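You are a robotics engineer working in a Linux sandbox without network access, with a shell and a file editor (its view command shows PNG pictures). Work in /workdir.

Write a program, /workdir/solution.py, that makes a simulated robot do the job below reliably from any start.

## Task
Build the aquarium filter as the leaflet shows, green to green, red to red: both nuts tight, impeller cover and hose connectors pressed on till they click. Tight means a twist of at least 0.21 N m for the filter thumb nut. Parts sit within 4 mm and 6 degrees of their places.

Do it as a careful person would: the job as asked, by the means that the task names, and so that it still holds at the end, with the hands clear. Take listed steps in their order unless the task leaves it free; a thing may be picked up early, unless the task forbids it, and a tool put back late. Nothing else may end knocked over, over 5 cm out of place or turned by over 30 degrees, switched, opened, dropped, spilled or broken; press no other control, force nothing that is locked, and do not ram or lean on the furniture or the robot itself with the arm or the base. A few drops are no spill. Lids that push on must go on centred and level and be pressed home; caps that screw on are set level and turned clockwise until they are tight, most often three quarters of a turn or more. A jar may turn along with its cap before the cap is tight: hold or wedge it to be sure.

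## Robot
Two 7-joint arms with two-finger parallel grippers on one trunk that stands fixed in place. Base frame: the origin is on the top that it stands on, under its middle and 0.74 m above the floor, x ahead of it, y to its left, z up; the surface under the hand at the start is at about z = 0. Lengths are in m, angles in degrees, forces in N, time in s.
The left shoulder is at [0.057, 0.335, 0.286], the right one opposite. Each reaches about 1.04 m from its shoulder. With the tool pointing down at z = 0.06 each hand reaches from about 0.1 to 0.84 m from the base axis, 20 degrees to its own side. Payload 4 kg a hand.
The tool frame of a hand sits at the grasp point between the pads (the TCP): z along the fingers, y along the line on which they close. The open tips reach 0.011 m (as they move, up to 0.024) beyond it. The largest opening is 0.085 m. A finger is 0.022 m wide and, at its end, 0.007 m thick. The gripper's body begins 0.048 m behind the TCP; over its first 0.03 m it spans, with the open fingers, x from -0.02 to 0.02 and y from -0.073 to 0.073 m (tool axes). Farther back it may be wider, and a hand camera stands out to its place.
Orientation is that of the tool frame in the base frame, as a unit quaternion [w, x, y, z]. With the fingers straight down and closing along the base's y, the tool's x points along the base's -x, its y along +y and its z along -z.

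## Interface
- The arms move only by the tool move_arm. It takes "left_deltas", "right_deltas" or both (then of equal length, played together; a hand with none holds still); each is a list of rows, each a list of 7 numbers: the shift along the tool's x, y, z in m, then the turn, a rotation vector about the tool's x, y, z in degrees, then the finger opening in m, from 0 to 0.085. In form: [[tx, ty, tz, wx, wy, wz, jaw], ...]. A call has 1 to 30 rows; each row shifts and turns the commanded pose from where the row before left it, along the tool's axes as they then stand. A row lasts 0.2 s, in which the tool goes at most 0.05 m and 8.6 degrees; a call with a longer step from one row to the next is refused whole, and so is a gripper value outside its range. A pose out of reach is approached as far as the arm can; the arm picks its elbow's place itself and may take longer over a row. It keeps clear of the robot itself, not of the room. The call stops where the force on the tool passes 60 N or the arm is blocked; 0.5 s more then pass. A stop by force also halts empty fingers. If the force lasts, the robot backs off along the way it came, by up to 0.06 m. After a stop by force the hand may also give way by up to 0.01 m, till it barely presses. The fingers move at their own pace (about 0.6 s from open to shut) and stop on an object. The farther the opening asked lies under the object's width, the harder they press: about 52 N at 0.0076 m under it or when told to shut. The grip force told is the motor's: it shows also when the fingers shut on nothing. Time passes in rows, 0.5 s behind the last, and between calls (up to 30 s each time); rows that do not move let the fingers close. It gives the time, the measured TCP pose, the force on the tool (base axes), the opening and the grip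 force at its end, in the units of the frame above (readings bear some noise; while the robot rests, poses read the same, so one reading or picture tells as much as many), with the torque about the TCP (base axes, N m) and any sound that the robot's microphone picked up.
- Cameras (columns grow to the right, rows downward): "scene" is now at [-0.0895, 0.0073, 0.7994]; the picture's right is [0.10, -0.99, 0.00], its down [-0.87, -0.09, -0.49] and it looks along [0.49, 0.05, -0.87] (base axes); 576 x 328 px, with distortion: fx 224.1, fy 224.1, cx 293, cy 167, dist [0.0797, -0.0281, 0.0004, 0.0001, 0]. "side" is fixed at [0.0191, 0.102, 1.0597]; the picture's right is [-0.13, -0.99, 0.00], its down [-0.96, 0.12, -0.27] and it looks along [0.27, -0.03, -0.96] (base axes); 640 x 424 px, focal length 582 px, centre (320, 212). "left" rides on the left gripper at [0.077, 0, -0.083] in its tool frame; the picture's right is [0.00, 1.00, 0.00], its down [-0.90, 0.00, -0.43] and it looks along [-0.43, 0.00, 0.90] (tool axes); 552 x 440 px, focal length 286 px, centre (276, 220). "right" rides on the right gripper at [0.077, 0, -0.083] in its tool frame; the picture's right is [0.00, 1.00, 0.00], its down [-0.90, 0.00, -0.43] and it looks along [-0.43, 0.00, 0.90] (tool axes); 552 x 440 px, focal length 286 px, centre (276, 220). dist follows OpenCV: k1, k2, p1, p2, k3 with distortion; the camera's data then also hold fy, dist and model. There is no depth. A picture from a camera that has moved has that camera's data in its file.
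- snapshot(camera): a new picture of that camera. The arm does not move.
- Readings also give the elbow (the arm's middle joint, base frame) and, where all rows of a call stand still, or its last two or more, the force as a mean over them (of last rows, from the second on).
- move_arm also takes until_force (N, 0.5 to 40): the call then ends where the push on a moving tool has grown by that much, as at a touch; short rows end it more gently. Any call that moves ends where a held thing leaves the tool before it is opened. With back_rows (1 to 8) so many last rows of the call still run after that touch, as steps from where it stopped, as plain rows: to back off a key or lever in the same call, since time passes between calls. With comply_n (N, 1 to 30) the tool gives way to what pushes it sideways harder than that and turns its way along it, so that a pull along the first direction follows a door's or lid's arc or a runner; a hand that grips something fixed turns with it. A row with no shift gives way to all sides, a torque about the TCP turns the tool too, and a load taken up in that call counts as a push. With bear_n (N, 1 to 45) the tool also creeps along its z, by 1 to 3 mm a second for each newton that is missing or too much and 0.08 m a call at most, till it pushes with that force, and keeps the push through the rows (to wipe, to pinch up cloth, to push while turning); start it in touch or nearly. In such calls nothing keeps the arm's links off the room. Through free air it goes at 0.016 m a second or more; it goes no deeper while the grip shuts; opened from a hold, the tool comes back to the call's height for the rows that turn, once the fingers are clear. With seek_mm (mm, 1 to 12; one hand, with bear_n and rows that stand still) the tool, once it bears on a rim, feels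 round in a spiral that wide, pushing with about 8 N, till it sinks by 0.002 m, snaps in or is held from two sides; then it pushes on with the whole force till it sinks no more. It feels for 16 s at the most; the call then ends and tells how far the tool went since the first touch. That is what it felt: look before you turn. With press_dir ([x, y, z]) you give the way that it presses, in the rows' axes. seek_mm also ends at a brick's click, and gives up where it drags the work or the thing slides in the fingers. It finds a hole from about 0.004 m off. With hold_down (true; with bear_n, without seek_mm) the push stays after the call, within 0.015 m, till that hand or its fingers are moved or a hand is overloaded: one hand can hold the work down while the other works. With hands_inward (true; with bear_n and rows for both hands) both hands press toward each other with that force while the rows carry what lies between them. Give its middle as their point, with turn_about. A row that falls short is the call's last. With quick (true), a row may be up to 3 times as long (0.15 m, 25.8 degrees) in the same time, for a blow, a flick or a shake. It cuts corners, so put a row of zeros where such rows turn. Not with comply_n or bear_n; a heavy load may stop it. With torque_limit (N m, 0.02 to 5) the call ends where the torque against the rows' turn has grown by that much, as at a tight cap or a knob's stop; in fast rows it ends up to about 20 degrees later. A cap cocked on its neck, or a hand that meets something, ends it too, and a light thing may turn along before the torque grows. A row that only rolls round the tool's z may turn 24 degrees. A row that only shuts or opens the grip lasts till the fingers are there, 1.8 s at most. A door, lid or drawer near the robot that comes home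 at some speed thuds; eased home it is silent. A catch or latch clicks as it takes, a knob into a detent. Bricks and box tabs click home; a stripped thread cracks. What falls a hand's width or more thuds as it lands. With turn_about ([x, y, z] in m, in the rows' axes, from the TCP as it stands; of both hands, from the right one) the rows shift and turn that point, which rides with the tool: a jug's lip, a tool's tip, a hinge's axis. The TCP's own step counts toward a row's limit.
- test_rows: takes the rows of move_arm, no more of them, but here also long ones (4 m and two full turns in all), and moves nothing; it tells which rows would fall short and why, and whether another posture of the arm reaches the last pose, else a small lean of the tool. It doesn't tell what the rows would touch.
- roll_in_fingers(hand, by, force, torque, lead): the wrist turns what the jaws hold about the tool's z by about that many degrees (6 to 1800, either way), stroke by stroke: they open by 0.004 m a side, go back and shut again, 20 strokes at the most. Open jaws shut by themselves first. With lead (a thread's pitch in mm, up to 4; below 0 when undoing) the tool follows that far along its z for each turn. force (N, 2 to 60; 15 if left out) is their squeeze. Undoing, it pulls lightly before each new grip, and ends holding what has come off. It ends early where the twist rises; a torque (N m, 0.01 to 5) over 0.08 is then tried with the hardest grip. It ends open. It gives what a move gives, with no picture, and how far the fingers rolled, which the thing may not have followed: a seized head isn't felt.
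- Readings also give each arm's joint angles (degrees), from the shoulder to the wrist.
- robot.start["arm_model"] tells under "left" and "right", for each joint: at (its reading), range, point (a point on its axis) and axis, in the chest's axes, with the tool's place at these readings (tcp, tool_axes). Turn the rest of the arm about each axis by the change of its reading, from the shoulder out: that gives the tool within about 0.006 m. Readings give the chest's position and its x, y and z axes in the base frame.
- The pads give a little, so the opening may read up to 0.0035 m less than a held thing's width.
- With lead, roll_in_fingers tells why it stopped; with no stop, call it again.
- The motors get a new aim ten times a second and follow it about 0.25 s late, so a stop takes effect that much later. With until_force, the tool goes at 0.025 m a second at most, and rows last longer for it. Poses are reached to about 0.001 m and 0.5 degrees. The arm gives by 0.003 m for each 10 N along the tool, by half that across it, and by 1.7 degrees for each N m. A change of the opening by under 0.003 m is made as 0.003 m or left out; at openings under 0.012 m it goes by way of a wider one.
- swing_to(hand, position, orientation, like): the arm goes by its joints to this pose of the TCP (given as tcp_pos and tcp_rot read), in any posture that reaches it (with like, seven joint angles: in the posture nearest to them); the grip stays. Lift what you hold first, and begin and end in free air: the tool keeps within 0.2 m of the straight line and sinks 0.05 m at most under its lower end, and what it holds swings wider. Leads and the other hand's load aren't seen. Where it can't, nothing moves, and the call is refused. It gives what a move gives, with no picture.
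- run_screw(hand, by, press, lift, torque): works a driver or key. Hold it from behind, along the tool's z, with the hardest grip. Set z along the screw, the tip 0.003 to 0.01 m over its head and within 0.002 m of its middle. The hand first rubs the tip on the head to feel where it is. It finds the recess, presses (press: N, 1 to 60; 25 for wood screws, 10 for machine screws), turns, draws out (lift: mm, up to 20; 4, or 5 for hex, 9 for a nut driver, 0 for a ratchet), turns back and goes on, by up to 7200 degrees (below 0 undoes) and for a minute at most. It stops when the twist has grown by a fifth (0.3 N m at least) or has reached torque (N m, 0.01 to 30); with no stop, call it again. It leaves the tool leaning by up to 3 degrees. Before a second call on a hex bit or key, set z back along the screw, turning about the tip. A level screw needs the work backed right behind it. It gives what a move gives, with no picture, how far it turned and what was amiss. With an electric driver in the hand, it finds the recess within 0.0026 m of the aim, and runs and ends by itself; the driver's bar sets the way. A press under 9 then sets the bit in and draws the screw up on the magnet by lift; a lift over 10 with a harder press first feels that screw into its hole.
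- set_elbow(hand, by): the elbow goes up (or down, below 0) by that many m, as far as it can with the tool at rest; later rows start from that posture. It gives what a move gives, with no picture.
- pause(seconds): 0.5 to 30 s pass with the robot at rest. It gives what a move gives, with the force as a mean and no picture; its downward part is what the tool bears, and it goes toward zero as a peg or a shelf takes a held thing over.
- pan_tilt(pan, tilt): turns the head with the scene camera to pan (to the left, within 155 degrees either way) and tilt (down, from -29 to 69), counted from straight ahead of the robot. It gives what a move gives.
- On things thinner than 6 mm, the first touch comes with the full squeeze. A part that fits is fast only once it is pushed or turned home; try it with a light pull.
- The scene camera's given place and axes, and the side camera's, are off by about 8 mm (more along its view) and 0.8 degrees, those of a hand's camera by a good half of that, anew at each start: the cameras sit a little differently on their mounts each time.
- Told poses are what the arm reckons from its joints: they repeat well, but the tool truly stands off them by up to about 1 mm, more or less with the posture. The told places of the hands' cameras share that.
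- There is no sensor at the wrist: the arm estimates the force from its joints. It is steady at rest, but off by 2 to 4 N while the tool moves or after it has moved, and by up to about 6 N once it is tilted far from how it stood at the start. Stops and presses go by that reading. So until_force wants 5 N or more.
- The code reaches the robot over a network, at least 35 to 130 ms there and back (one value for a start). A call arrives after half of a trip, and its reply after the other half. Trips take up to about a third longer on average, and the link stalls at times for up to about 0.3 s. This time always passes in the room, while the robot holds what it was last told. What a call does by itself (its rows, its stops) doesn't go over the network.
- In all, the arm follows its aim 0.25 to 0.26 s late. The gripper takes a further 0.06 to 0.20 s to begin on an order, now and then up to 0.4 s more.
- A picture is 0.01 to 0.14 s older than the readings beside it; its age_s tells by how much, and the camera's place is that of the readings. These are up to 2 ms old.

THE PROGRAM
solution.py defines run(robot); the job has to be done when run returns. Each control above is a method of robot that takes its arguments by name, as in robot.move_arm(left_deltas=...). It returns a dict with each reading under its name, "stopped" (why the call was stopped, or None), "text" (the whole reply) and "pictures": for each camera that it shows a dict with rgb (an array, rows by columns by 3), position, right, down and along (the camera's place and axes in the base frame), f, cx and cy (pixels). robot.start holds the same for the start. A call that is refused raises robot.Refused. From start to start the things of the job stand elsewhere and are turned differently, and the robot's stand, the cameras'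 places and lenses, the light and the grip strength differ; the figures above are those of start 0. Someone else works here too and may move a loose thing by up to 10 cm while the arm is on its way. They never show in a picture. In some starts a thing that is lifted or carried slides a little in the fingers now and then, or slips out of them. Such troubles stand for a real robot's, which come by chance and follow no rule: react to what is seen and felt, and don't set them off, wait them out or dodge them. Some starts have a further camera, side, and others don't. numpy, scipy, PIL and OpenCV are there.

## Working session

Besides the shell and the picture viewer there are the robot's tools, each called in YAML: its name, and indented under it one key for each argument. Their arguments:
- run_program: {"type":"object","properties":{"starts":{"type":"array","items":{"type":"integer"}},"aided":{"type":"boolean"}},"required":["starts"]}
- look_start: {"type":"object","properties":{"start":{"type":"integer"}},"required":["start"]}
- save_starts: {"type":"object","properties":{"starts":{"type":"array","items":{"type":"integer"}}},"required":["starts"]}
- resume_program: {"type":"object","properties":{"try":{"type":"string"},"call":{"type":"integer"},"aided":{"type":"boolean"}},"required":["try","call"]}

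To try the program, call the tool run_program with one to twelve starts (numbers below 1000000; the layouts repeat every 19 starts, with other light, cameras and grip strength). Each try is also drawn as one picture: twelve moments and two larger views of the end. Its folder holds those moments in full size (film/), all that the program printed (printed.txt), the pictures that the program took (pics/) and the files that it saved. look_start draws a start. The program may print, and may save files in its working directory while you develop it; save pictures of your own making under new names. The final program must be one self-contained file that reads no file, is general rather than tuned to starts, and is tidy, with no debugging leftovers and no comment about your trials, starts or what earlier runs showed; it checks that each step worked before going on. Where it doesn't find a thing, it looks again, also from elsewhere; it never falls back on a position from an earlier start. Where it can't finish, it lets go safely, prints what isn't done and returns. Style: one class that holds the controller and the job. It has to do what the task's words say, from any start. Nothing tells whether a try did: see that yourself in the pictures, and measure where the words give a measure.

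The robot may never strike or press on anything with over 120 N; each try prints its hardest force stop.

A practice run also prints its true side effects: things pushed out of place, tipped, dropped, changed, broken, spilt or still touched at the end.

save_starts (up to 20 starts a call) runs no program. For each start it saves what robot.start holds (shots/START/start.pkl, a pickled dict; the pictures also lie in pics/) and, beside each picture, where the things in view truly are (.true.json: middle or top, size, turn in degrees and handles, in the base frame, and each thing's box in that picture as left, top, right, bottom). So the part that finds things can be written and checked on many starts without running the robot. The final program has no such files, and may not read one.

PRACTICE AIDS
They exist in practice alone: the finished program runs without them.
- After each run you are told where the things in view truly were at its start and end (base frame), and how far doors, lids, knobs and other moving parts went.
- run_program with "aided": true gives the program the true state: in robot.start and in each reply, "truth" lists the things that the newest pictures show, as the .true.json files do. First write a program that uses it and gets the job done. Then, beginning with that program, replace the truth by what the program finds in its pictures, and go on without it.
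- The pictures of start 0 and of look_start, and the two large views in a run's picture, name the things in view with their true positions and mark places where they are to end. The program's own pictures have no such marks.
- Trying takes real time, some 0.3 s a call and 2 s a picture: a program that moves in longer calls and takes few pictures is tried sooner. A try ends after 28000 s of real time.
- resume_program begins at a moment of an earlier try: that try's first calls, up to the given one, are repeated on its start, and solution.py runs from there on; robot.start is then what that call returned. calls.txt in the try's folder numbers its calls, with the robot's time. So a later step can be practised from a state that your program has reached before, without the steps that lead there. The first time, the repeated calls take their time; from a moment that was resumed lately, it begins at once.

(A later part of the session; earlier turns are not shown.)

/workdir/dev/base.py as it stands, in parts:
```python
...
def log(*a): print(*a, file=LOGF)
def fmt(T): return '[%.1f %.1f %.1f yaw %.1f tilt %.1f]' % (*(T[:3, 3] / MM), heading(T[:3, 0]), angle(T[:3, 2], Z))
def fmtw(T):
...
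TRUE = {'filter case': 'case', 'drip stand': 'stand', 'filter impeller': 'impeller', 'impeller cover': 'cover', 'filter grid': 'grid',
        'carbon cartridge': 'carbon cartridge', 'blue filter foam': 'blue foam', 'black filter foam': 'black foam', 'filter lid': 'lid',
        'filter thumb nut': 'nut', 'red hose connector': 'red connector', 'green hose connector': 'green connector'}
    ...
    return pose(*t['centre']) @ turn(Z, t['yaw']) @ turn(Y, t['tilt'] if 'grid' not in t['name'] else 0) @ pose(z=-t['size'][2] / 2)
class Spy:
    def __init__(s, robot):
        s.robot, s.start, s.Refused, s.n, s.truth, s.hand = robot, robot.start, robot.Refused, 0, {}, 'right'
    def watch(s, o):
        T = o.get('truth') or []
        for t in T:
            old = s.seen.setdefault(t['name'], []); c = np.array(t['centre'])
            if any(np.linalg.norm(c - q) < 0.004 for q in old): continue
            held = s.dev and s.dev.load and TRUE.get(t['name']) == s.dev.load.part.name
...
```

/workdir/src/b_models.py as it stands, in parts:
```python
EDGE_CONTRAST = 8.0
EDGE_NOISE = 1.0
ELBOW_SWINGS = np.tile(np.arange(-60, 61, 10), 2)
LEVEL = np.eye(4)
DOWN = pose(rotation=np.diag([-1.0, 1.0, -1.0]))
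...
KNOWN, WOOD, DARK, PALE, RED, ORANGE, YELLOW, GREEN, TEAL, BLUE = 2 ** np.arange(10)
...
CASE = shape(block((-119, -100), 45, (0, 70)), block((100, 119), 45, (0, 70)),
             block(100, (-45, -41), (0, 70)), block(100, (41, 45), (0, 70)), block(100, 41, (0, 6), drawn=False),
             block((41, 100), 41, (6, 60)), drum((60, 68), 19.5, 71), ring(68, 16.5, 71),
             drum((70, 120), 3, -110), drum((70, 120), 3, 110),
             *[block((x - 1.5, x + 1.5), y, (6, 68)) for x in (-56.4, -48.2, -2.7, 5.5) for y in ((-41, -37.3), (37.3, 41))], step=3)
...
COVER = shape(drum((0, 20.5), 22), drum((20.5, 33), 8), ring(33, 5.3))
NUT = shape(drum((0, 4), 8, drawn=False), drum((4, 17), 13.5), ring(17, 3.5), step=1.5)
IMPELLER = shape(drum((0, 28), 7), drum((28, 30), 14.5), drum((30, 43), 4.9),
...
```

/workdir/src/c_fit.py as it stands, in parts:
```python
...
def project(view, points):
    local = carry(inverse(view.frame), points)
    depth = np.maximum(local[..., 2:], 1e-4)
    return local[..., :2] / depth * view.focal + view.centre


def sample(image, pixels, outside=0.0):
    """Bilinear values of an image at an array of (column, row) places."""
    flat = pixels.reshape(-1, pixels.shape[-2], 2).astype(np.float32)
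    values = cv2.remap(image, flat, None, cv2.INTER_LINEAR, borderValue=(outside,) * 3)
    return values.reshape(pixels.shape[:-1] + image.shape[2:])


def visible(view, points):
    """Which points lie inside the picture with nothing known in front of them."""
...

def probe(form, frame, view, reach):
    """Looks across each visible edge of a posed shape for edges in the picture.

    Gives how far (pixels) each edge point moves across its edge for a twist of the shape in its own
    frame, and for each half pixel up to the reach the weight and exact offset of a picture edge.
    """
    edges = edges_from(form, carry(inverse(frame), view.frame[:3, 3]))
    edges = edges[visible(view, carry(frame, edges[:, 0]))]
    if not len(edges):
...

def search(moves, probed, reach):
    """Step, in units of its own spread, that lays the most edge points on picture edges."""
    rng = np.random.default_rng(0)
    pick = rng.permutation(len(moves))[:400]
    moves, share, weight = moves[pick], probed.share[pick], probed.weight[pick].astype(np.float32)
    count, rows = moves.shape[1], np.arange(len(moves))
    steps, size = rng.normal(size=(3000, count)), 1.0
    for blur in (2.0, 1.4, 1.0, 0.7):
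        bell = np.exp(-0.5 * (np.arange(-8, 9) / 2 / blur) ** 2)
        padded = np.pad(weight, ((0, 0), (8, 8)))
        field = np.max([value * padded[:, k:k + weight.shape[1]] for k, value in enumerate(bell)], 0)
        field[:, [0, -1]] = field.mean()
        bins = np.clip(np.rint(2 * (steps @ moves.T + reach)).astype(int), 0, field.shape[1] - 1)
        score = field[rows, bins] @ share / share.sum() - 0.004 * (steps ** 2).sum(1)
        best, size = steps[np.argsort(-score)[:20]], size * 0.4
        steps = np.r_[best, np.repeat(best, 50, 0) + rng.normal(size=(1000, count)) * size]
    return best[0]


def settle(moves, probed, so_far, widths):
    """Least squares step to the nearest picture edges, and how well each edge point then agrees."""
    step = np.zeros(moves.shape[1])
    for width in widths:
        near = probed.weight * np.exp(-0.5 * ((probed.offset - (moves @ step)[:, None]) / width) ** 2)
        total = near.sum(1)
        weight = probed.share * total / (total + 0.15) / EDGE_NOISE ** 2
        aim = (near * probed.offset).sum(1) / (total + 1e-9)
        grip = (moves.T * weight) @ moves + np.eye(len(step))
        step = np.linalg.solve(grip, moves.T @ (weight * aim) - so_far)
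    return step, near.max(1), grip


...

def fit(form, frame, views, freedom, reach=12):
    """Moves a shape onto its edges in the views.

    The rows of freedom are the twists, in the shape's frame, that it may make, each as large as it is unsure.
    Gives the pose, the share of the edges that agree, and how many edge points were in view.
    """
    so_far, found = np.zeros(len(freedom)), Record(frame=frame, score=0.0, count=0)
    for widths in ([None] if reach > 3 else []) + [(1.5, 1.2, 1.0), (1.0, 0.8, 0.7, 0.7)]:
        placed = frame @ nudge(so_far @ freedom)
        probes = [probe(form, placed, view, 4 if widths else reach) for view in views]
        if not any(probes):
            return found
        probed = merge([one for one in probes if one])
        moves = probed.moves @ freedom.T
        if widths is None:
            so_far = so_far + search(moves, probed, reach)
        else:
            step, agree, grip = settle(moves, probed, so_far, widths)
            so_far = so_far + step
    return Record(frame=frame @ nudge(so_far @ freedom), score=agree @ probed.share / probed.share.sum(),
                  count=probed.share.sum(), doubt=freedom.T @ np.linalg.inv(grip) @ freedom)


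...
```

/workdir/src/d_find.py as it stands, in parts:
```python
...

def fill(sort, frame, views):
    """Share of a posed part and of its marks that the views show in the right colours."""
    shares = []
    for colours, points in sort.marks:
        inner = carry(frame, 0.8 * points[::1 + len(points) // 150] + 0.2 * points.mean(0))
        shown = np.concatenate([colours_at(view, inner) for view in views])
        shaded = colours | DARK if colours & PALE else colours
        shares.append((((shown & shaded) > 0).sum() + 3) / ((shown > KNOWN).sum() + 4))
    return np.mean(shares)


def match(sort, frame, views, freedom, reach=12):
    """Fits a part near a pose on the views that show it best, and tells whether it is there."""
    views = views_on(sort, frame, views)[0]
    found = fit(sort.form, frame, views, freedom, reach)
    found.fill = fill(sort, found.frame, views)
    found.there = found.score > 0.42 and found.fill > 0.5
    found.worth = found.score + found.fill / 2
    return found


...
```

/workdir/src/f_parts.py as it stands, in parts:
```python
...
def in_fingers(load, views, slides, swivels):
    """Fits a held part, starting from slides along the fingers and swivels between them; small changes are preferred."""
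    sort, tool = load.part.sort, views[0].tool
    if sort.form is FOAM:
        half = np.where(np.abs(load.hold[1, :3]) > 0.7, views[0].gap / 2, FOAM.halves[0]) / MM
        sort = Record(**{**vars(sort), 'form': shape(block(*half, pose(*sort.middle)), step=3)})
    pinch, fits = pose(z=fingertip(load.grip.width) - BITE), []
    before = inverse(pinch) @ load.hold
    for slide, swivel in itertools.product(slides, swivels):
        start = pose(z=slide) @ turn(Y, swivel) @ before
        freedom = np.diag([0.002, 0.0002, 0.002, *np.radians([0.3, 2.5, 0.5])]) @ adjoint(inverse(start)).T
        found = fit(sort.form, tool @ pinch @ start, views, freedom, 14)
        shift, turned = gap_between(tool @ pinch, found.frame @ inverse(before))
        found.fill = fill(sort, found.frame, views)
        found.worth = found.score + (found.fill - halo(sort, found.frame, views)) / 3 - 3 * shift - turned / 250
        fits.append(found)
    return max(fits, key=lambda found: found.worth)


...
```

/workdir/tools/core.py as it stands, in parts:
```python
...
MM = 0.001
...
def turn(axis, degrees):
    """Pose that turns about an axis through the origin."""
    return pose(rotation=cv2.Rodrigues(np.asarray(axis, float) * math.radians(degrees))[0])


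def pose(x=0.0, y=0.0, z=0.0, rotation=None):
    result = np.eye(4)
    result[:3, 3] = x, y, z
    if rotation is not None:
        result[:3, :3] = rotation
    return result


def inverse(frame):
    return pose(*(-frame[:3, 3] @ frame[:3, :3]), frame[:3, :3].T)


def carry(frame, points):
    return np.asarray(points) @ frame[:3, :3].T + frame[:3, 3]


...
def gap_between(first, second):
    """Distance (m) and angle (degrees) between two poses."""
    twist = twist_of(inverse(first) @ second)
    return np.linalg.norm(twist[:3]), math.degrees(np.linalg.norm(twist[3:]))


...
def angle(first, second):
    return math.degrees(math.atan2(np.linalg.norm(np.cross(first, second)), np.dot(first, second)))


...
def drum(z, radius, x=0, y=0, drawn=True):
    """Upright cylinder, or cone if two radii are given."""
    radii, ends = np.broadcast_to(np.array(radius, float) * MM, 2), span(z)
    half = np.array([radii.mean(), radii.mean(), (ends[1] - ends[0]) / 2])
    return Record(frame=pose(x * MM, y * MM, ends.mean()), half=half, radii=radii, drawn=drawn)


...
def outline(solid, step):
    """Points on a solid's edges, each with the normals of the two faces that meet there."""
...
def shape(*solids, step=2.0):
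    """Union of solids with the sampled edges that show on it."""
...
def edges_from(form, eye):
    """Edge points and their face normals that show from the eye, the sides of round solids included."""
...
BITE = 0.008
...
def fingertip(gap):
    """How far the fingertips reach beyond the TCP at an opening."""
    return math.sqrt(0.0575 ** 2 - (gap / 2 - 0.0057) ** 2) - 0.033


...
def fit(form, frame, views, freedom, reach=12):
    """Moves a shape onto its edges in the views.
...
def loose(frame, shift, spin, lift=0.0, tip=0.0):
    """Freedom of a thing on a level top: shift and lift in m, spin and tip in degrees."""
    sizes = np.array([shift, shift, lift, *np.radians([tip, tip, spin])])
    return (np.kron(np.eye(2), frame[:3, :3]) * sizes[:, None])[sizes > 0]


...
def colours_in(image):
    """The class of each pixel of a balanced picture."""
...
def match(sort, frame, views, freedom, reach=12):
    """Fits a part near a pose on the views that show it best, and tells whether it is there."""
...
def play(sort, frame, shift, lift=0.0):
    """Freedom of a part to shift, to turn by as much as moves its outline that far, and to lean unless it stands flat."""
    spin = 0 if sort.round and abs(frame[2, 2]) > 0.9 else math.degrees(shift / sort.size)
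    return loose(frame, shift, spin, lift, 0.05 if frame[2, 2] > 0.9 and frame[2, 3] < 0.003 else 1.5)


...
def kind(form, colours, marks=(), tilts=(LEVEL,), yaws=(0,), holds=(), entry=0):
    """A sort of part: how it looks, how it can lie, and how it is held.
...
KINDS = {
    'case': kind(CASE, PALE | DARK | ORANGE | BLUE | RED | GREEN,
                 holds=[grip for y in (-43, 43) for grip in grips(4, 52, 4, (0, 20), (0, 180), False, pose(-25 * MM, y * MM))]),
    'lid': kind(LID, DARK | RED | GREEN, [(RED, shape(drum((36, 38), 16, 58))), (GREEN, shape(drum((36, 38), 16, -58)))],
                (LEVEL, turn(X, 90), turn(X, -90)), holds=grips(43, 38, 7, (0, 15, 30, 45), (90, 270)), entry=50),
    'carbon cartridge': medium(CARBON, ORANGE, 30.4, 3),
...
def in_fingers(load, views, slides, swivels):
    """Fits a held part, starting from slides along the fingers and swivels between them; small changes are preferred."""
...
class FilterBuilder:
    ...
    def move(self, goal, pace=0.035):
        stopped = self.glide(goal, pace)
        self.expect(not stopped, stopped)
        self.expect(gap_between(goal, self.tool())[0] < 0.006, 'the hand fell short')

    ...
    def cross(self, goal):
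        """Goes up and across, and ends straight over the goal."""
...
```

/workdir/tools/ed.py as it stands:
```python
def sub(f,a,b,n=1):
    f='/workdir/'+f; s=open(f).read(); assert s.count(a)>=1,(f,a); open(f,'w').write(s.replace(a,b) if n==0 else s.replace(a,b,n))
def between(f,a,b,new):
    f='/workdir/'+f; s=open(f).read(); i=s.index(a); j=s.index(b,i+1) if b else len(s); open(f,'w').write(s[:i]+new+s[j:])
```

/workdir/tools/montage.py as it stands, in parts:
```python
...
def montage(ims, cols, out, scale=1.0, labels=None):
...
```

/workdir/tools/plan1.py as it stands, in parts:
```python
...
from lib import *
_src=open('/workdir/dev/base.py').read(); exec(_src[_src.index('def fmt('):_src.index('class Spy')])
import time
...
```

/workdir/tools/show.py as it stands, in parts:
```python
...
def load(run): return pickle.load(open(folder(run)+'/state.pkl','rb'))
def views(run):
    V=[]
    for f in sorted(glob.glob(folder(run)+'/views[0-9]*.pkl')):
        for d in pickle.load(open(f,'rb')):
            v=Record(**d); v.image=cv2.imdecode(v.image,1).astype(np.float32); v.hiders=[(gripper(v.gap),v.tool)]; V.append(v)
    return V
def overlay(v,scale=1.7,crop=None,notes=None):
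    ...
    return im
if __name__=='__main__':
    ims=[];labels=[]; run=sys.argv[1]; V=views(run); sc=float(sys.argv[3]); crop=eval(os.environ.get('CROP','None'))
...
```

```bash
cd /workdir
cat > tools/bench.py <<'E'
# replays track fits from perturbed true poses
from show import *
import collections,time
_src=open('/workdir/dev/base.py').read(); exec(_src[_src.index('def fmt('):_src.index('class Spy')])
def name_of(form):
    out=[n for n,s in KINDS.items() if len(form.solids)>=len(s.form.solids) and np.allclose(form.solids[0].half,s.form.solids[0].half,atol=6e-4) and (n=='case' or len(form.solids)==len(s.form.solids))]
    return out
def truths(v,name): return [t for t in v.truth or [] if TRUE.get(t['name'])==name]
def tframe(t,name,like):
    sort=KINDS[name]; mid=np.array([0,0,.06]) if name=='case' else sort.middle
    f=pose(*t['centre'])@turn(Z,t['yaw'])@pose(*-mid)
    return min((f@w for w in [turn(Z,a) for a in range(0,360,180 if not sort.round else 60)]),key=lambda g:gap_between(g,like)[1])
def prepared(run):
    st=load(run); V=views(run)
    for v in V: v.colours=colours_in(v.image*st['cameras'][v.hand].balance)
    return V
def events(run):
    for v in prepared(run):
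        if len(v.notes)>3: continue
        for form,frame in v.notes:
            held=getattr(v,'held',None) is not None and np.allclose(v.held,frame)
            c=[(np.linalg.norm(carry(frame,KINDS[n].middle)-t['centre']),n,t) for n in name_of(form) for t in truths(v,n)]
            if not c: continue
            d,n,t=min(c,key=lambda x:x[0])
            if d>0.04 or t['tilt']>1: continue
            others=[(f,g) for f,g in v.notes if f is not form]
            yield Record(run=run,v=v,name=n,form=form,old=frame,true=tframe(t,n,frame),held=held,others=others)
def sort_of(e):
    return kind(e.form,KINDS['case'].colours) if e.name=='case' else KINDS[e.name]
def stats(R):
    for n,r in sorted(R.items()):
        r=np.array(r); e=r[:,:3]; lat=np.hypot(e[:,0],e[:,1])
        print('%-22s n %3d lat med %.1f p90 %.1f max %.1f | z mean %.1f sd %.1f max %.1f | rot p90 %.1f max %.1f | score p10 %.2f min %.2f | bad %d'%(n,len(r),np.median(lat),np.quantile(lat,.9),lat.max(),e[:,2].mean(),e[:,2].std(),np.abs(e[:,2]).max(),np.quantile(r[:,3],.9),r[:,3].max(),np.quantile(r[:,4],.1),r[:,4].min(),(np.abs(e).max(1)>2.8).sum()))
def err(e,f):
    s=KINDS[e.name]; d=(carry(f.frame,s.middle)-carry(e.true,s.middle))/MM
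    return [*d, angle(f.frame[:3,2],Z) if s.round else gap_between(f.frame,e.true)[1], f.score]
RUNS=['012_start%d'%s for s in (29,31,32,33,34,35,36,37,45,60)]
if __name__=='__main__':
    rng=np.random.default_rng(1); R=collections.defaultdict(list); t0=time.process_time(); sorts={}
    for run in RUNS[int(sys.argv[1])::int(sys.argv[2])]:
        for e in events(run):
            if len(sys.argv)>3 and e.name not in sys.argv[3:]: continue
            v=Record(**{**vars(e.v),'hiders':e.v.hiders+e.others})
            if e.held:
                name,hold,grip,score=v.load; true=inverse(v.tool)@e.true
                pin=pose(z=fingertip(grip.width)-BITE); h=pin@pose(rng.normal()*.0012,0,rng.normal()*.0012)@turn(Y,rng.normal()*1.2)@inverse(pin)@true
                L=Record(part=Record(sort=KINDS[name]),hold=h,grip=grip); f=in_fingers(L,[v],[0],[0])
                if f.score<0.55: f=in_fingers(L,[v],(-0.006,0,0.006,0.012),range(-32,33,8))
            else:
                key=(e.name,len(e.form.solids),run); s=sorts.get(key) or sorts.setdefault(key,sort_of(e))
                start=pose(*rng.normal(size=2)*.0017)@e.true@turn(Z,rng.normal()*math.degrees(.0015/s.size)); f=match(s,start,[v],play(s,start,0.002,0.0006))
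            r=err(e,f); R[e.name+(' held' if e.held else '')].append(r)
            if np.abs(r[:3]).max()>2.8: print(' ',run[4:],e.v.n,e.name,e.held,np.round(r,2))
    stats(R); print('cpu',time.process_time()-t0)
E
cd tools && export OMP_NUM_THREADS=1 && time python3 bench.py 0 1; python3 - <<'E'
import json,glob
t=json.load(open(glob.glob('/workdir/shots/0/pics/*scene*.true.json')[0]))
t=t if isinstance(t,list) else t.get('things',t)
for x in t: print(x['name'],x['size'])
E
```

```text
  start32 227 case False [ 0.09 -4.14  0.44  0.08  0.62]
  start33 277 case False [ 1.68 -7.25  0.66  0.11  0.63]
  start34 221 grid False [-3.65 -5.11 -0.47  1.38  0.56]
  start35 152 grid False [-1.21 -6.32 -0.41  0.5   0.56]
  start35 307 case False [-0.93  3.12 -0.51  0.08  0.56]
  start36 141 grid True [-1.88  0.45 -3.03  0.9   0.8 ]
  start36 252 case False [-3.58 -0.21  0.39  0.27  0.69]
  start37 211 grid False [-1.51 -3.85 -0.06  3.44  0.63]
  start37 386 case False [ 1.77 -2.87 -0.62  0.26  0.59]
  start37 389 black foam True [-0.19 -3.14  1.87  4.4   0.46]
  start60 334 nut True [0.63 1.6  2.95 1.1  0.56]
  start60 403 nut True [-0.72 -1.62  2.92  0.43  0.48]
black foam             n  23 lat med 0.7 p90 1.4 max 1.6 | z mean -0.6 sd 0.5 max 1.6 | rot p90 2.1 max 2.7 | score p10 0.64 min 0.56 | bad 0
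black foam held        n  22 lat med 1.7 p90 2.0 max 3.1 | z mean -1.5 sd 0.8 max 2.6 | rot p90 0.8 max 4.4 | score p10 0.61 min 0.46 | bad 1
blue foam              n  24 lat med 0.6 p90 1.5 max 2.0 | z mean -0.1 sd 0.4 max 1.0 | rot p90 1.4 max 1.6 | score p10 0.69 min 0.66 | bad 0
blue foam held         n  24 lat med 1.2 p90 1.9 max 2.7 | z mean -0.9 sd 0.8 max 2.1 | rot p90 0.9 max 1.2 | score p10 0.68 min 0.60 | bad 0
carbon cartridge       n  26 lat med 0.7 p90 1.3 max 2.2 | z mean -0.7 sd 0.4 max 1.4 | rot p90 1.4 max 2.6 | score p10 0.69 min 0.68 | bad 0
carbon cartridge held  n  32 lat med 0.9 p90 1.5 max 2.3 | z mean -0.3 sd 0.8 max 1.9 | rot p90 0.7 max 1.2 | score p10 0.66 min 0.57 | bad 0
case                   n 276 lat med 0.8 p90 1.6 max 7.4 | z mean 0.1 sd 0.5 max 1.9 | rot p90 0.5 max 0.9 | score p10 0.63 min 0.52 | bad 5
cover                  n  46 lat med 0.7 p90 1.3 max 1.7 | z mean 0.2 sd 0.4 max 1.0 | rot p90 0.4 max 0.6 | score p10 0.73 min 0.64 | bad 0
cover held             n  53 lat med 0.7 p90 1.2 max 2.0 | z mean 0.7 sd 0.6 max 2.3 | rot p90 0.5 max 1.4 | score p10 0.63 min 0.52 | bad 0
grid                   n  37 lat med 1.0 p90 2.6 max 6.4 | z mean 0.2 sd 0.2 max 0.6 | rot p90 2.0 max 3.4 | score p10 0.63 min 0.56 | bad 3
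grid held              n  47 lat med 0.5 p90 1.2 max 1.9 | z mean 0.4 sd 0.6 max 3.0 | rot p90 0.8 max 1.2 | score p10 0.77 min 0.72 | bad 1
impeller               n  33 lat med 0.7 p90 1.2 max 1.4 | z mean -0.1 sd 0.2 max 0.8 | rot p90 0.9 max 1.4 | score p10 0.69 min 0.65 | bad 0
impeller held          n  30 lat med 0.6 p90 1.1 max 1.8 | z mean -0.0 sd 0.6 max 1.5 | rot p90 0.6 max 0.8 | score p10 0.59 min 0.57 | bad 0
lid                    n  22 lat med 0.8 p90 1.0 max 1.6 | z mean 0.1 sd 0.2 max 0.5 | rot p90 0.5 max 0.6 | score p10 0.63 min 0.59 | bad 0
lid held               n  19 lat med 0.6 p90 0.8 max 1.2 | z mean 0.2 sd 0.4 max 0.8 | rot p90 0.5 max 0.6 | score p10 0.62 min 0.61 | bad 0
nut                    n  44 lat med 0.9 p90 1.4 max 1.7 | z mean 0.8 sd 0.3 max 1.8 | rot p90 1.1 max 1.6 | score p10 0.60 min 0.50 | bad 0
nut held               n  40 lat med 1.1 p90 2.1 max 2.4 | z mean 1.6 sd 0.6 max 2.9 | rot p90 1.2 max 2.4 | score p10 0.54 min 0.45 | bad 2
cpu 42.326509219
filter case [0.238, 0.09, 0.12]
filter impeller [0.029, 0.029, 0.043]
filter grid [0.004, 0.08, 0.09]
filter grid [0.004, 0.08, 0.09]
black filter foam [0.039, 0.079, 0.09]
blue filter foam [0.039, 0.079, 0.09]
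carbon cartridge [0.031, 0.079, 0.09]
filter lid [0.238, 0.09, 0.056]
impeller cover [0.044, 0.044, 0.033]
filter thumb nut [0.028, 0.027, 0.017]
filter thumb nut [0.028, 0.027, 0.017]
green hose connector [0.024, 0.024, 0.048]
red hose connector [0.024, 0.024, 0.048]
aquarium filter leaflet [0.42, 0.193, 0.265]
drip stand [0.13, 0.096, 0.026]
fountain crown [0.04, 0.04, 0.02]
real	0m43.650s
user	0m41.361s
sys	0m1.420s
```

```bash
cd /workdir/tools && export OMP_NUM_THREADS=1 && cat > b1.py <<'E'
from bench import *
ims=[];lab=[]
for a in sys.argv[2:]:
    s,n,name=a.split(':')
    for e in events('012_start'+s):
        if e.v.n==int(n) and e.name.startswith(name):
            v=Record(**{**vars(e.v),'hiders':e.v.hiders+e.others})
            print(a,[round(fit(e.form,e.true@pose(x*MM),[v],loose(e.true,0.0005,0.2,0.0005,0.05),3).score,2) for x in range(-8,9)])
            ims.append(overlay(v,1.1,None,[(e.form,e.true)])); lab.append(a)
montage(ims,int(sys.argv[1]),'/workdir/view/a.png',1,lab)
E
python3 b1.py 3 32:227:case 33:277:case 35:307:case 36:252:case 37:386:case 37:389:black
```

```text
32:227:case [np.float64(0.52), np.float64(0.52), np.float64(0.52), np.float64(0.54), np.float64(0.56), np.float64(0.59), np.float64(0.58), np.float64(0.73), np.float64(0.73), np.float64(0.73), np.float64(0.73), np.float64(0.56), np.float64(0.62), np.float64(0.61), np.float64(0.55), np.float64(0.51), np.float64(0.53)]
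33:277:case [np.float64(0.43), np.float64(0.41), np.float64(0.4), np.float64(0.42), np.float64(0.48), np.float64(0.67), np.float64(0.69), np.float64(0.47), np.float64(0.45), np.float64(0.44), np.float64(0.47), np.float64(0.45), np.float64(0.43), np.float64(0.57), np.float64(0.58), np.float64(0.52), np.float64(0.52)]
35:307:case [np.float64(0.57), np.float64(0.52), np.float64(0.56), np.float64(0.53), np.float64(0.56), np.float64(0.56), np.float64(0.59), np.float64(0.64), np.float64(0.64), np.float64(0.53), np.float64(0.57), np.float64(0.57), np.float64(0.55), np.float64(0.55), np.float64(0.53), np.float64(0.52), np.float64(0.52)]
36:252:case [np.float64(0.48), np.float64(0.5), np.float64(0.52), np.float64(0.58), np.float64(0.68), np.float64(0.68), np.float64(0.69), np.float64(0.74), np.float64(0.74), np.float64(0.73), np.float64(0.65), np.float64(0.66), np.float64(0.66), np.float64(0.65), np.float64(0.63), np.float64(0.63), np.float64(0.61)]
37:386:case [np.float64(0.54), np.float64(0.57), np.float64(0.53), np.float64(0.58), np.float64(0.59), np.float64(0.73), np.float64(0.73), np.float64(0.73), np.float64(0.58), np.float64(0.6), np.float64(0.61), np.float64(0.59), np.float64(0.57), np.float64(0.49), np.float64(0.6), np.float64(0.6), np.float64(0.54)]
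37:389:black [np.float64(0.17), np.float64(0.18), np.float64(0.24), np.float64(0.23), np.float64(0.09), np.float64(0.1), np.float64(0.08), np.float64(0.18), np.float64(0.21), np.float64(0.25), np.float64(0.29), np.float64(0.17), np.float64(0.08), np.float64(0.09), np.float64(0.13), np.float64(0.11), np.float64(0.11)]
```

View /workdir/view/a.png

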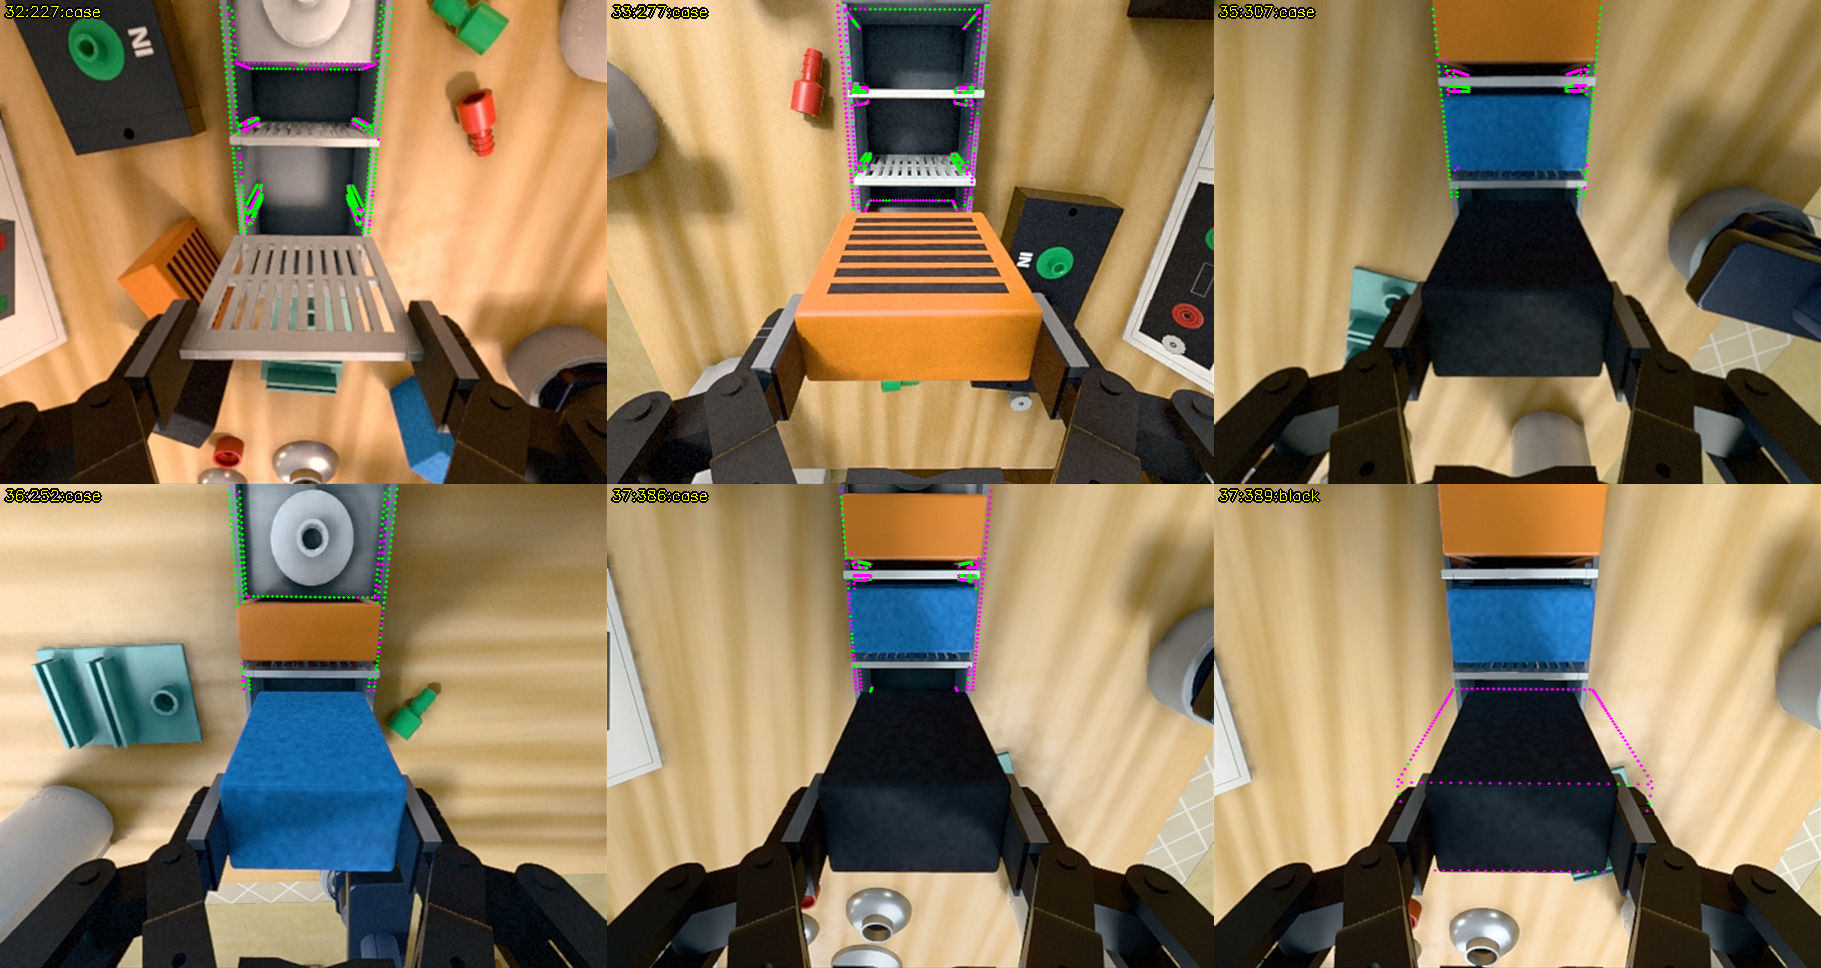

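```bash
cd /workdir && cat tools/ed.py && cp -r src /tmp/src_012 && PYTHONPATH=tools python3 - <<'E'
from ed import *
f='src/c_fit.py'
between(f,'def probe(','def settle(','''def probe(form, frame, view, reach, colours=0):
    """Looks across each visible edge of a posed shape for edges in the picture.

    Gives how far (pixels) each edge point moves across its edge for a twist of the shape in its own
    frame, and for each half pixel up to the reach the weight and exact offset of a picture edge.
    A picture edge counts for less where the shape's side of it doesn't show the shape's colours.
    """
    to_camera = inverse(view.frame) @ frame
    edges = edges_from(form, inverse(to_camera)[:3, 3])
    edges = edges[visible(view, carry(frame, edges[:, 0]))]
    if not len(edges):
        return None
    pixels, local = project(view, carry(frame, edges[:, 0])), carry(to_camera, edges[:, 0])
    lens = np.concatenate([np.broadcast_to(np.eye(2), (len(local), 2, 2)), -local[:, :2, None] / local[:, 2:, None]], 2)
    lens = lens * view.focal / local[:, 2:, None] @ to_camera[:3, :3]
    along = (lens @ np.cross(edges[:, 1], edges[:, 2])[..., None])[..., 0]
    length = np.linalg.norm(along, axis=1, keepdims=True) + 1e-9
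    along /= length
    across = along[:, ::-1] * (1, -1)
    shift = np.einsum('ni,nij->nj', across, lens)
    outward = np.where((shift * edges[:, 1:].sum(1)).sum(1, keepdims=True) < 0, -1, 1)
    across, shift = across * outward, shift * outward
    crease = np.einsum('nij,nj->ni', edges[:, 1:] @ to_camera[:3, :3].T, local).max(1) < -0.03 * local[:, 2]

    offsets = np.arange(-reach - 1, reach + 1.1, 0.5)
    line = pixels[:, None] + offsets[:, None] * across[:, None]
    profile = sum(sample(view.image, line + step * along[:, None]) for step in (-1, 0, 1)) / 3
    slope = np.linalg.norm(profile[:, 2:] - profile[:, :-2], axis=2)
    before, here, after = slope[:, :-2], slope[:, 1:-1], slope[:, 2:]
    peak = (here > before) & (here >= after)
    exact = offsets[2:-2] + np.where(peak, 0.25 * (before - after) / np.minimum(before + after - 2 * here, -1e-6), 0)
    weight = peak * here ** 2 / (here ** 2 + EDGE_CONTRAST ** 2)
    if colours:
        own = np.float32(view.colours & colours > 0)
        inside, outside = (sample(own, line[:, 2:-2] + step * across[:, None]) for step in (-SIDE, SIDE))
        weight *= FLOOR + (1 - FLOOR) * np.where(crease[:, None], inside * outside, inside)
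    return Record(moves=np.c_[shift, np.cross(edges[:, 0], shift)], offset=exact, pixels=pixels, weight=weight,
                  share=np.minimum(1, length[:, 0] * form.step / 3) * np.where(crease, CREASE, 1))


def search(probed, moves, reach):
    """Step, in units of its own spread, that lays the most edge points on picture edges."""
    rng = np.random.default_rng(0)
    pick = rng.permutation(len(moves))[:500]
    moves, share, weight = np.float32(moves[pick]), probed.share[pick], np.float32(probed.weight[pick])

    def rate(steps, blur):
        bell = np.exp(-0.5 * (np.arange(-8, 9) / 2 / blur) ** 2, dtype=np.float32)
        padded = np.pad(weight, ((0, 0), (8, 8)))
        field = np.max([value * padded[:, k:k + weight.shape[1]] for k, value in enumerate(bell)], 0)
        field[:, [0, -1]] = field.mean()
        bins = np.clip(2 * (np.float32(steps) @ moves.T + reach) + 0.5, 0, field.shape[1] - 1).astype(np.int32)
        return field[np.arange(len(moves)), bins] @ share / share.sum() - 0.004 * (steps ** 2).sum(-1)

    steps, seeds = 1.2 * rng.normal(size=(2500, moves.shape[1])), []
    steps = steps[np.argsort(-rate(steps, 1.8))]
    while len(seeds) < 12 and len(steps):
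        seeds.append(steps[0])
        steps = steps[np.linalg.norm((steps - steps[0]) * np.std(moves, 0), axis=1) > 1.5]
    best = np.array(seeds)
    for blur, size in ((1.4, 0.35), (1.0, 0.17), (0.7, 0.08)):
        trials = best[:, None] + size * rng.normal(size=(len(best), 80, moves.shape[1]))
        trials[:, 0] = best
        scores = rate(trials, blur)
        best = trials[np.arange(len(best)), scores.argmax(1)]
    return best[scores.max(1).argmax()]


''')
sub(f,'def fit(form, frame, views, freedom, reach=12):','def fit(form, frame, views, freedom, reach=12, colours=0):')
sub(f,'probe(form, placed, view, 4 if widths else reach)','probe(form, placed, view, 4 if widths else reach, colours)')
sub(f,'search(moves, probed, reach)','search(probed, moves, reach)')
sub('src/b_models.py','EDGE_NOISE = 1.0\n','EDGE_NOISE = 1.0\nSIDE, FLOOR, CREASE = 1.5, 0.3, 0.6\n')
sub('src/d_find.py','found = fit(sort.form, frame, views, freedom, reach)','found = fit(sort.form, frame, views, freedom, reach, shaded(sort.colours) | KNOWN)')
sub('src/d_find.py','''        shaded = colours | DARK if colours & PALE else colours
        shares.append((((shown & shaded) > 0)''','''        shares.append((((shown & shaded(colours)) > 0)''')
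sub('src/d_find.py','def fill(sort','''def shaded(colours):
    """The classes that things of these colours show in light and shade."""
    return colours | DARK if colours & PALE else colours


def fill(sort''')
sub('src/f_parts.py','views, freedom, 14)','views, freedom, 14, shaded(sort.colours))')
E
cd tools && export OMP_NUM_THREADS=1 && time python3 bench.py 0 1
```

```text
def sub(f,a,b,n=1):
    f='/workdir/'+f; s=open(f).read(); assert s.count(a)>=1,(f,a); open(f,'w').write(s.replace(a,b) if n==0 else s.replace(a,b,n))
def between(f,a,b,new):
    f='/workdir/'+f; s=open(f).read(); i=s.index(a); j=s.index(b,i+1) if b else len(s); open(f,'w').write(s[:i]+new+s[j:])
  start33 277 case False [ 1.68 -7.15  0.6   0.15  0.63]
  start35 76 impeller True [-0.98  4.4  -8.86  0.33  0.39]
  start35 79 impeller True [-0.33  0.63 -7.72 14.28  0.39]
  start35 307 case False [-0.94  3.12 -0.59  0.1   0.55]
  start36 141 grid True [-2.02  0.35 -3.39  0.76  0.79]
  start36 252 case False [-3.58 -0.25  0.24  0.3   0.69]
  start37 246 grid False [-0.1   3.22  0.26  2.26  0.81]
  start60 403 nut True [-0.8  -1.78  3.15  1.53  0.5 ]
black foam             n  23 lat med 0.7 p90 1.4 max 1.6 | z mean -0.7 sd 0.5 max 1.6 | rot p90 1.6 max 2.5 | score p10 0.66 min 0.58 | bad 0
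black foam held        n  22 lat med 1.7 p90 2.0 max 2.8 | z mean -1.7 sd 0.4 max 2.6 | rot p90 0.7 max 2.4 | score p10 0.65 min 0.61 | bad 0
blue foam              n  24 lat med 0.5 p90 1.5 max 1.9 | z mean -0.2 sd 0.4 max 1.0 | rot p90 1.4 max 2.2 | score p10 0.55 min 0.45 | bad 0
blue foam held         n  24 lat med 1.2 p90 1.6 max 2.7 | z mean -1.0 sd 0.6 max 2.1 | rot p90 0.8 max 0.9 | score p10 0.60 min 0.48 | bad 0
carbon cartridge       n  26 lat med 0.7 p90 1.3 max 2.2 | z mean -0.7 sd 0.4 max 1.5 | rot p90 1.3 max 2.5 | score p10 0.57 min 0.48 | bad 0
carbon cartridge held  n  32 lat med 0.8 p90 1.4 max 2.1 | z mean -0.5 sd 0.7 max 2.1 | rot p90 0.7 max 1.6 | score p10 0.62 min 0.49 | bad 0
case                   n 276 lat med 0.8 p90 1.6 max 7.3 | z mean 0.0 sd 0.4 max 1.9 | rot p90 0.5 max 0.9 | score p10 0.61 min 0.41 | bad 3
cover                  n  46 lat med 0.7 p90 1.3 max 1.7 | z mean 0.2 sd 0.3 max 0.9 | rot p90 0.4 max 0.7 | score p10 0.72 min 0.61 | bad 0
cover held             n  53 lat med 0.7 p90 1.1 max 2.0 | z mean 0.7 sd 0.6 max 2.3 | rot p90 0.6 max 1.2 | score p10 0.62 min 0.53 | bad 0
grid                   n  37 lat med 0.9 p90 2.1 max 3.2 | z mean 0.2 sd 0.2 max 0.7 | rot p90 2.3 max 2.7 | score p10 0.67 min 0.58 | bad 1
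grid held              n  47 lat med 0.6 p90 1.2 max 2.1 | z mean 0.3 sd 0.7 max 3.4 | rot p90 0.8 max 1.2 | score p10 0.79 min 0.72 | bad 1
impeller               n  33 lat med 0.7 p90 1.2 max 1.4 | z mean -0.2 sd 0.2 max 0.7 | rot p90 0.8 max 1.5 | score p10 0.67 min 0.62 | bad 0
impeller held          n  30 lat med 0.7 p90 2.0 max 4.5 | z mean -0.7 sd 2.2 max 8.9 | rot p90 0.7 max 14.3 | score p10 0.46 min 0.39 | bad 2
lid                    n  22 lat med 0.8 p90 1.0 max 1.6 | z mean 0.1 sd 0.2 max 0.5 | rot p90 0.5 max 0.6 | score p10 0.46 min 0.43 | bad 0
lid held               n  19 lat med 0.6 p90 0.8 max 1.2 | z mean 0.2 sd 0.4 max 0.8 | rot p90 0.5 max 0.6 | score p10 0.42 min 0.41 | bad 0
nut                    n  44 lat med 0.9 p90 1.4 max 1.7 | z mean 0.8 sd 0.3 max 1.7 | rot p90 1.0 max 1.5 | score p10 0.60 min 0.50 | bad 0
nut held               n  40 lat med 1.0 p90 1.9 max 2.1 | z mean 1.5 sd 0.6 max 3.2 | rot p90 1.6 max 2.8 | score p10 0.53 min 0.45 | bad 1
cpu 65.580004919
real	1m5.794s
user	1m5.130s
sys	0m0.863s
```

```bash
cd /workdir/tools && export OMP_NUM_THREADS=1 && sed -i "s/^if __name__=='__main__':/if 'SET' in os.environ: exec(os.environ['SET'],vars(core))\nif __name__=='__main__':/" bench.py && (SET="FLOOR=1;CREASE=0.5" python3 bench.py 0 1 > /tmp/o1 & SET="FLOOR=0.65;CREASE=0.5" python3 bench.py 0 1 > /tmp/o2; wait); cat /tmp/o1; grep -v "^blue\|^black\|^cover" /tmp/o2
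```

```text
  start32 333 case False [ 0.21  4.06 -0.11  0.16  0.45]
  start33 277 case False [ 1.69 -7.07  0.63  0.14  0.63]
  start35 307 case False [-0.94  3.12 -0.57  0.09  0.58]
  start36 141 grid True [-1.97  0.42 -3.3   0.8   0.8 ]
  start36 252 case False [-3.58 -0.26  0.2   0.31  0.69]
  start36 280 case False [ 4.13 -0.72 -0.62  0.22  0.59]
  start37 246 grid False [-0.09  3.22  0.25  2.27  0.8 ]
  start37 389 black foam True [-0.12 -3.06  1.81  4.54  0.5 ]
black foam             n  23 lat med 0.6 p90 1.4 max 1.6 | z mean -0.6 sd 0.5 max 1.6 | rot p90 1.3 max 2.4 | score p10 0.73 min 0.57 | bad 0
black foam held        n  22 lat med 1.7 p90 2.0 max 3.1 | z mean -1.5 sd 0.8 max 2.6 | rot p90 0.8 max 4.5 | score p10 0.65 min 0.50 | bad 1
blue foam              n  24 lat med 0.5 p90 1.5 max 1.9 | z mean -0.2 sd 0.4 max 1.0 | rot p90 1.4 max 1.9 | score p10 0.76 min 0.74 | bad 0
blue foam held         n  24 lat med 1.2 p90 1.9 max 2.7 | z mean -1.0 sd 0.7 max 2.1 | rot p90 0.8 max 0.9 | score p10 0.73 min 0.62 | bad 0
carbon cartridge       n  26 lat med 0.7 p90 1.5 max 2.2 | z mean -0.7 sd 0.4 max 1.4 | rot p90 0.9 max 1.8 | score p10 0.74 min 0.73 | bad 0
carbon cartridge held  n  32 lat med 0.8 p90 1.4 max 2.1 | z mean -0.4 sd 0.8 max 2.0 | rot p90 0.7 max 1.6 | score p10 0.71 min 0.61 | bad 0
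case                   n 276 lat med 0.8 p90 1.6 max 7.3 | z mean -0.0 sd 0.4 max 1.8 | rot p90 0.5 max 0.9 | score p10 0.62 min 0.45 | bad 5
cover                  n  46 lat med 0.7 p90 1.3 max 1.6 | z mean 0.1 sd 0.3 max 0.9 | rot p90 0.4 max 0.7 | score p10 0.71 min 0.60 | bad 0
cover held             n  53 lat med 0.7 p90 1.2 max 1.9 | z mean 0.7 sd 0.7 max 2.1 | rot p90 0.7 max 1.2 | score p10 0.61 min 0.53 | bad 0
grid                   n  37 lat med 0.8 p90 2.1 max 3.2 | z mean 0.3 sd 0.2 max 0.7 | rot p90 2.0 max 2.6 | score p10 0.73 min 0.58 | bad 1
grid held              n  47 lat med 0.6 p90 1.2 max 2.0 | z mean 0.3 sd 0.7 max 3.3 | rot p90 0.8 max 1.2 | score p10 0.79 min 0.72 | bad 1
impeller               n  33 lat med 0.7 p90 1.2 max 1.4 | z mean -0.1 sd 0.2 max 0.6 | rot p90 0.8 max 1.6 | score p10 0.69 min 0.65 | bad 0
impeller held          n  30 lat med 0.6 p90 1.1 max 1.8 | z mean -0.1 sd 0.6 max 1.6 | rot p90 0.6 max 0.8 | score p10 0.60 min 0.57 | bad 0
lid                    n  22 lat med 0.8 p90 1.0 max 1.6 | z mean 0.1 sd 0.3 max 0.5 | rot p90 0.5 max 0.6 | score p10 0.62 min 0.58 | bad 0
lid held               n  19 lat med 0.6 p90 0.8 max 1.2 | z mean 0.2 sd 0.4 max 0.8 | rot p90 0.5 max 0.5 | score p10 0.61 min 0.59 | bad 0
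nut                    n  44 lat med 0.9 p90 1.4 max 1.7 | z mean 0.8 sd 0.3 max 1.7 | rot p90 1.0 max 1.5 | score p10 0.60 min 0.50 | bad 0
nut held               n  40 lat med 1.1 p90 1.9 max 2.5 | z mean 1.5 sd 0.5 max 2.6 | rot p90 1.4 max 3.1 | score p10 0.54 min 0.46 | bad 0
cpu 39.792348842
  start32 333 case False [ 0.22  4.05 -0.02  0.16  0.44]
  start33 277 case False [ 1.69 -7.06  0.63  0.14  0.63]
  start35 307 case False [-0.95  3.12 -0.59  0.1   0.56]
  start36 141 grid True [-1.97  0.42 -3.3   0.8   0.8 ]
  start36 252 case False [-3.58 -0.26  0.2   0.3   0.69]
  start36 280 case False [ 4.14 -0.72 -0.63  0.22  0.59]
  start37 246 grid False [-0.09  3.22  0.25  2.27  0.8 ]
  start60 334 nut True [0.59 1.51 2.87 1.34 0.55]
  start60 403 nut True [-0.84 -1.82  3.19  1.6   0.5 ]
  start60 406 nut True [-1.62 -2.31  3.09  1.17  0.46]
carbon cartridge       n  26 lat med 0.7 p90 1.4 max 2.2 | z mean -0.7 sd 0.4 max 1.4 | rot p90 1.0 max 1.9 | score p10 0.66 min 0.60 | bad 0
carbon cartridge held  n  32 lat med 0.9 p90 1.4 max 2.1 | z mean -0.4 sd 0.7 max 2.1 | rot p90 0.7 max 1.6 | score p10 0.66 min 0.60 | bad 0
case                   n 276 lat med 0.8 p90 1.6 max 7.3 | z mean -0.0 sd 0.4 max 1.9 | rot p90 0.5 max 0.9 | score p10 0.62 min 0.44 | bad 5
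grid                   n  37 lat med 0.8 p90 2.1 max 3.2 | z mean 0.2 sd 0.2 max 0.7 | rot p90 2.1 max 2.7 | score p10 0.72 min 0.58 | bad 1
grid held              n  47 lat med 0.6 p90 1.2 max 2.0 | z mean 0.3 sd 0.7 max 3.3 | rot p90 0.8 max 1.2 | score p10 0.79 min 0.72 | bad 1
impeller               n  33 lat med 0.7 p90 1.2 max 1.4 | z mean -0.1 sd 0.2 max 0.6 | rot p90 0.8 max 1.5 | score p10 0.69 min 0.64 | bad 0
impeller held          n  30 lat med 0.6 p90 1.2 max 1.9 | z mean -0.1 sd 0.6 max 1.2 | rot p90 0.6 max 0.8 | score p10 0.56 min 0.52 | bad 0
lid                    n  22 lat med 0.8 p90 1.0 max 1.6 | z mean 0.1 sd 0.2 max 0.5 | rot p90 0.5 max 0.6 | score p10 0.54 min 0.52 | bad 0
lid held               n  19 lat med 0.6 p90 0.8 max 1.2 | z mean 0.2 sd 0.4 max 0.8 | rot p90 0.5 max 0.5 | score p10 0.53 min 0.50 | bad 0
nut                    n  44 lat med 0.9 p90 1.4 max 1.7 | z mean 0.8 sd 0.3 max 1.7 | rot p90 1.0 max 1.5 | score p10 0.59 min 0.50 | bad 0
nut held               n  40 lat med 1.1 p90 2.0 max 2.8 | z mean 1.5 sd 0.6 max 3.2 | rot p90 1.7 max 3.2 | score p10 0.54 min 0.46 | bad 3
cpu 45.234686173
```

```bash
cd /workdir && PYTHONPATH=tools python3 - <<'E'
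from ed import *
f='src/c_fit.py'
sub(f,'def probe(form, frame, view, reach, colours=0):','def probe(form, frame, view, reach):')
sub(f,"    A picture edge counts for less where the shape's side of it doesn't show the shape's colours.\n","    A crease between two faces in view often shows no contrast, so it has half the share of an outline.\n")
between(f,'    outward = np.where','    crease =','')
between(f,'    weight = peak *','def search','''    return Record(moves=np.c_[shift, np.cross(edges[:, 0], shift)], offset=exact, pixels=pixels,
                  weight=peak * here ** 2 / (here ** 2 + EDGE_CONTRAST ** 2),
                  share=np.minimum(1, length[:, 0] * form.step / 3) * np.where(crease, 0.5, 1))


''')
sub(f,'local[:, 2]\n\n    offsets','local[:, 2]\n    offsets')
sub(f,', reach=12, colours=0):',', reach=12):')
sub(f,'else reach, colours)','else reach)')
sub('src/b_models.py','SIDE, FLOOR, CREASE = 1.5, 0.3, 0.6\n','')
sub('src/b_models.py','drum((4, 17), 13.5)','drum((4, 17), 13.75)')
sub('src/d_find.py',', reach, shaded(sort.colours) | KNOWN)',', reach)')
sub('src/f_parts.py','views, freedom, 14, shaded(sort.colours))','views, freedom, 14)')
between('src/d_find.py','def shaded(','def fill(','')
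sub('src/d_find.py','''        shares.append((((shown & shaded(colours)) > 0)''','''        shaded = colours | DARK if colours & PALE else colours
        shares.append((((shown & shaded) > 0)''')
sub('tools/bench.py',"    return kind(e.form,KINDS['case'].colours) if","""    if e.name=='case' and 'DRAW' in os.environ:
        e.form=shape(*e.form.solids[:len(CASE.solids)],*[Record(**{**vars(s),'drawn':bool(eval(os.environ['DRAW']))}) for s in e.form.solids[len(CASE.solids):]],step=3)
    return kind(e.form,KINDS['case'].colours) if""")
sub('tools/bench.py',"d,n,t=min(c,key=lambda x:x[0])","d,n,t=min(c,key=lambda x:x[0]); form0=form")
E
cd tools; export OMP_NUM_THREADS=1; (DRAW=1 python3 bench.py 0 1 case nut > /tmp/o1 & DRAW="s.drawn or s.radii is not None or s.half[0]<0.016" python3 bench.py 0 1 case > /tmp/o2; wait); cat /tmp/o1 /tmp/o2
```

```text
  start32 333 case False [0.32 3.63 0.38 0.17 0.47]
case                   n 276 lat med 0.9 p90 1.7 max 3.6 | z mean 0.0 sd 0.4 max 1.8 | rot p90 0.5 max 0.9 | score p10 0.61 min 0.47 | bad 1
nut                    n  44 lat med 0.6 p90 1.0 max 1.4 | z mean 0.3 sd 0.3 max 1.0 | rot p90 0.8 max 1.4 | score p10 0.64 min 0.60 | bad 0
nut held               n  40 lat med 0.5 p90 0.9 max 2.1 | z mean 0.3 sd 0.7 max 2.3 | rot p90 1.5 max 4.6 | score p10 0.53 min 0.49 | bad 0
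cpu 34.934998292
  start36 280 case False [ 3.85 -0.58 -0.35  0.3   0.56]
case                   n 276 lat med 0.9 p90 1.7 max 3.9 | z mean 0.0 sd 0.5 max 1.8 | rot p90 0.5 max 0.9 | score p10 0.63 min 0.50 | bad 1
cpu 30.433663792
```

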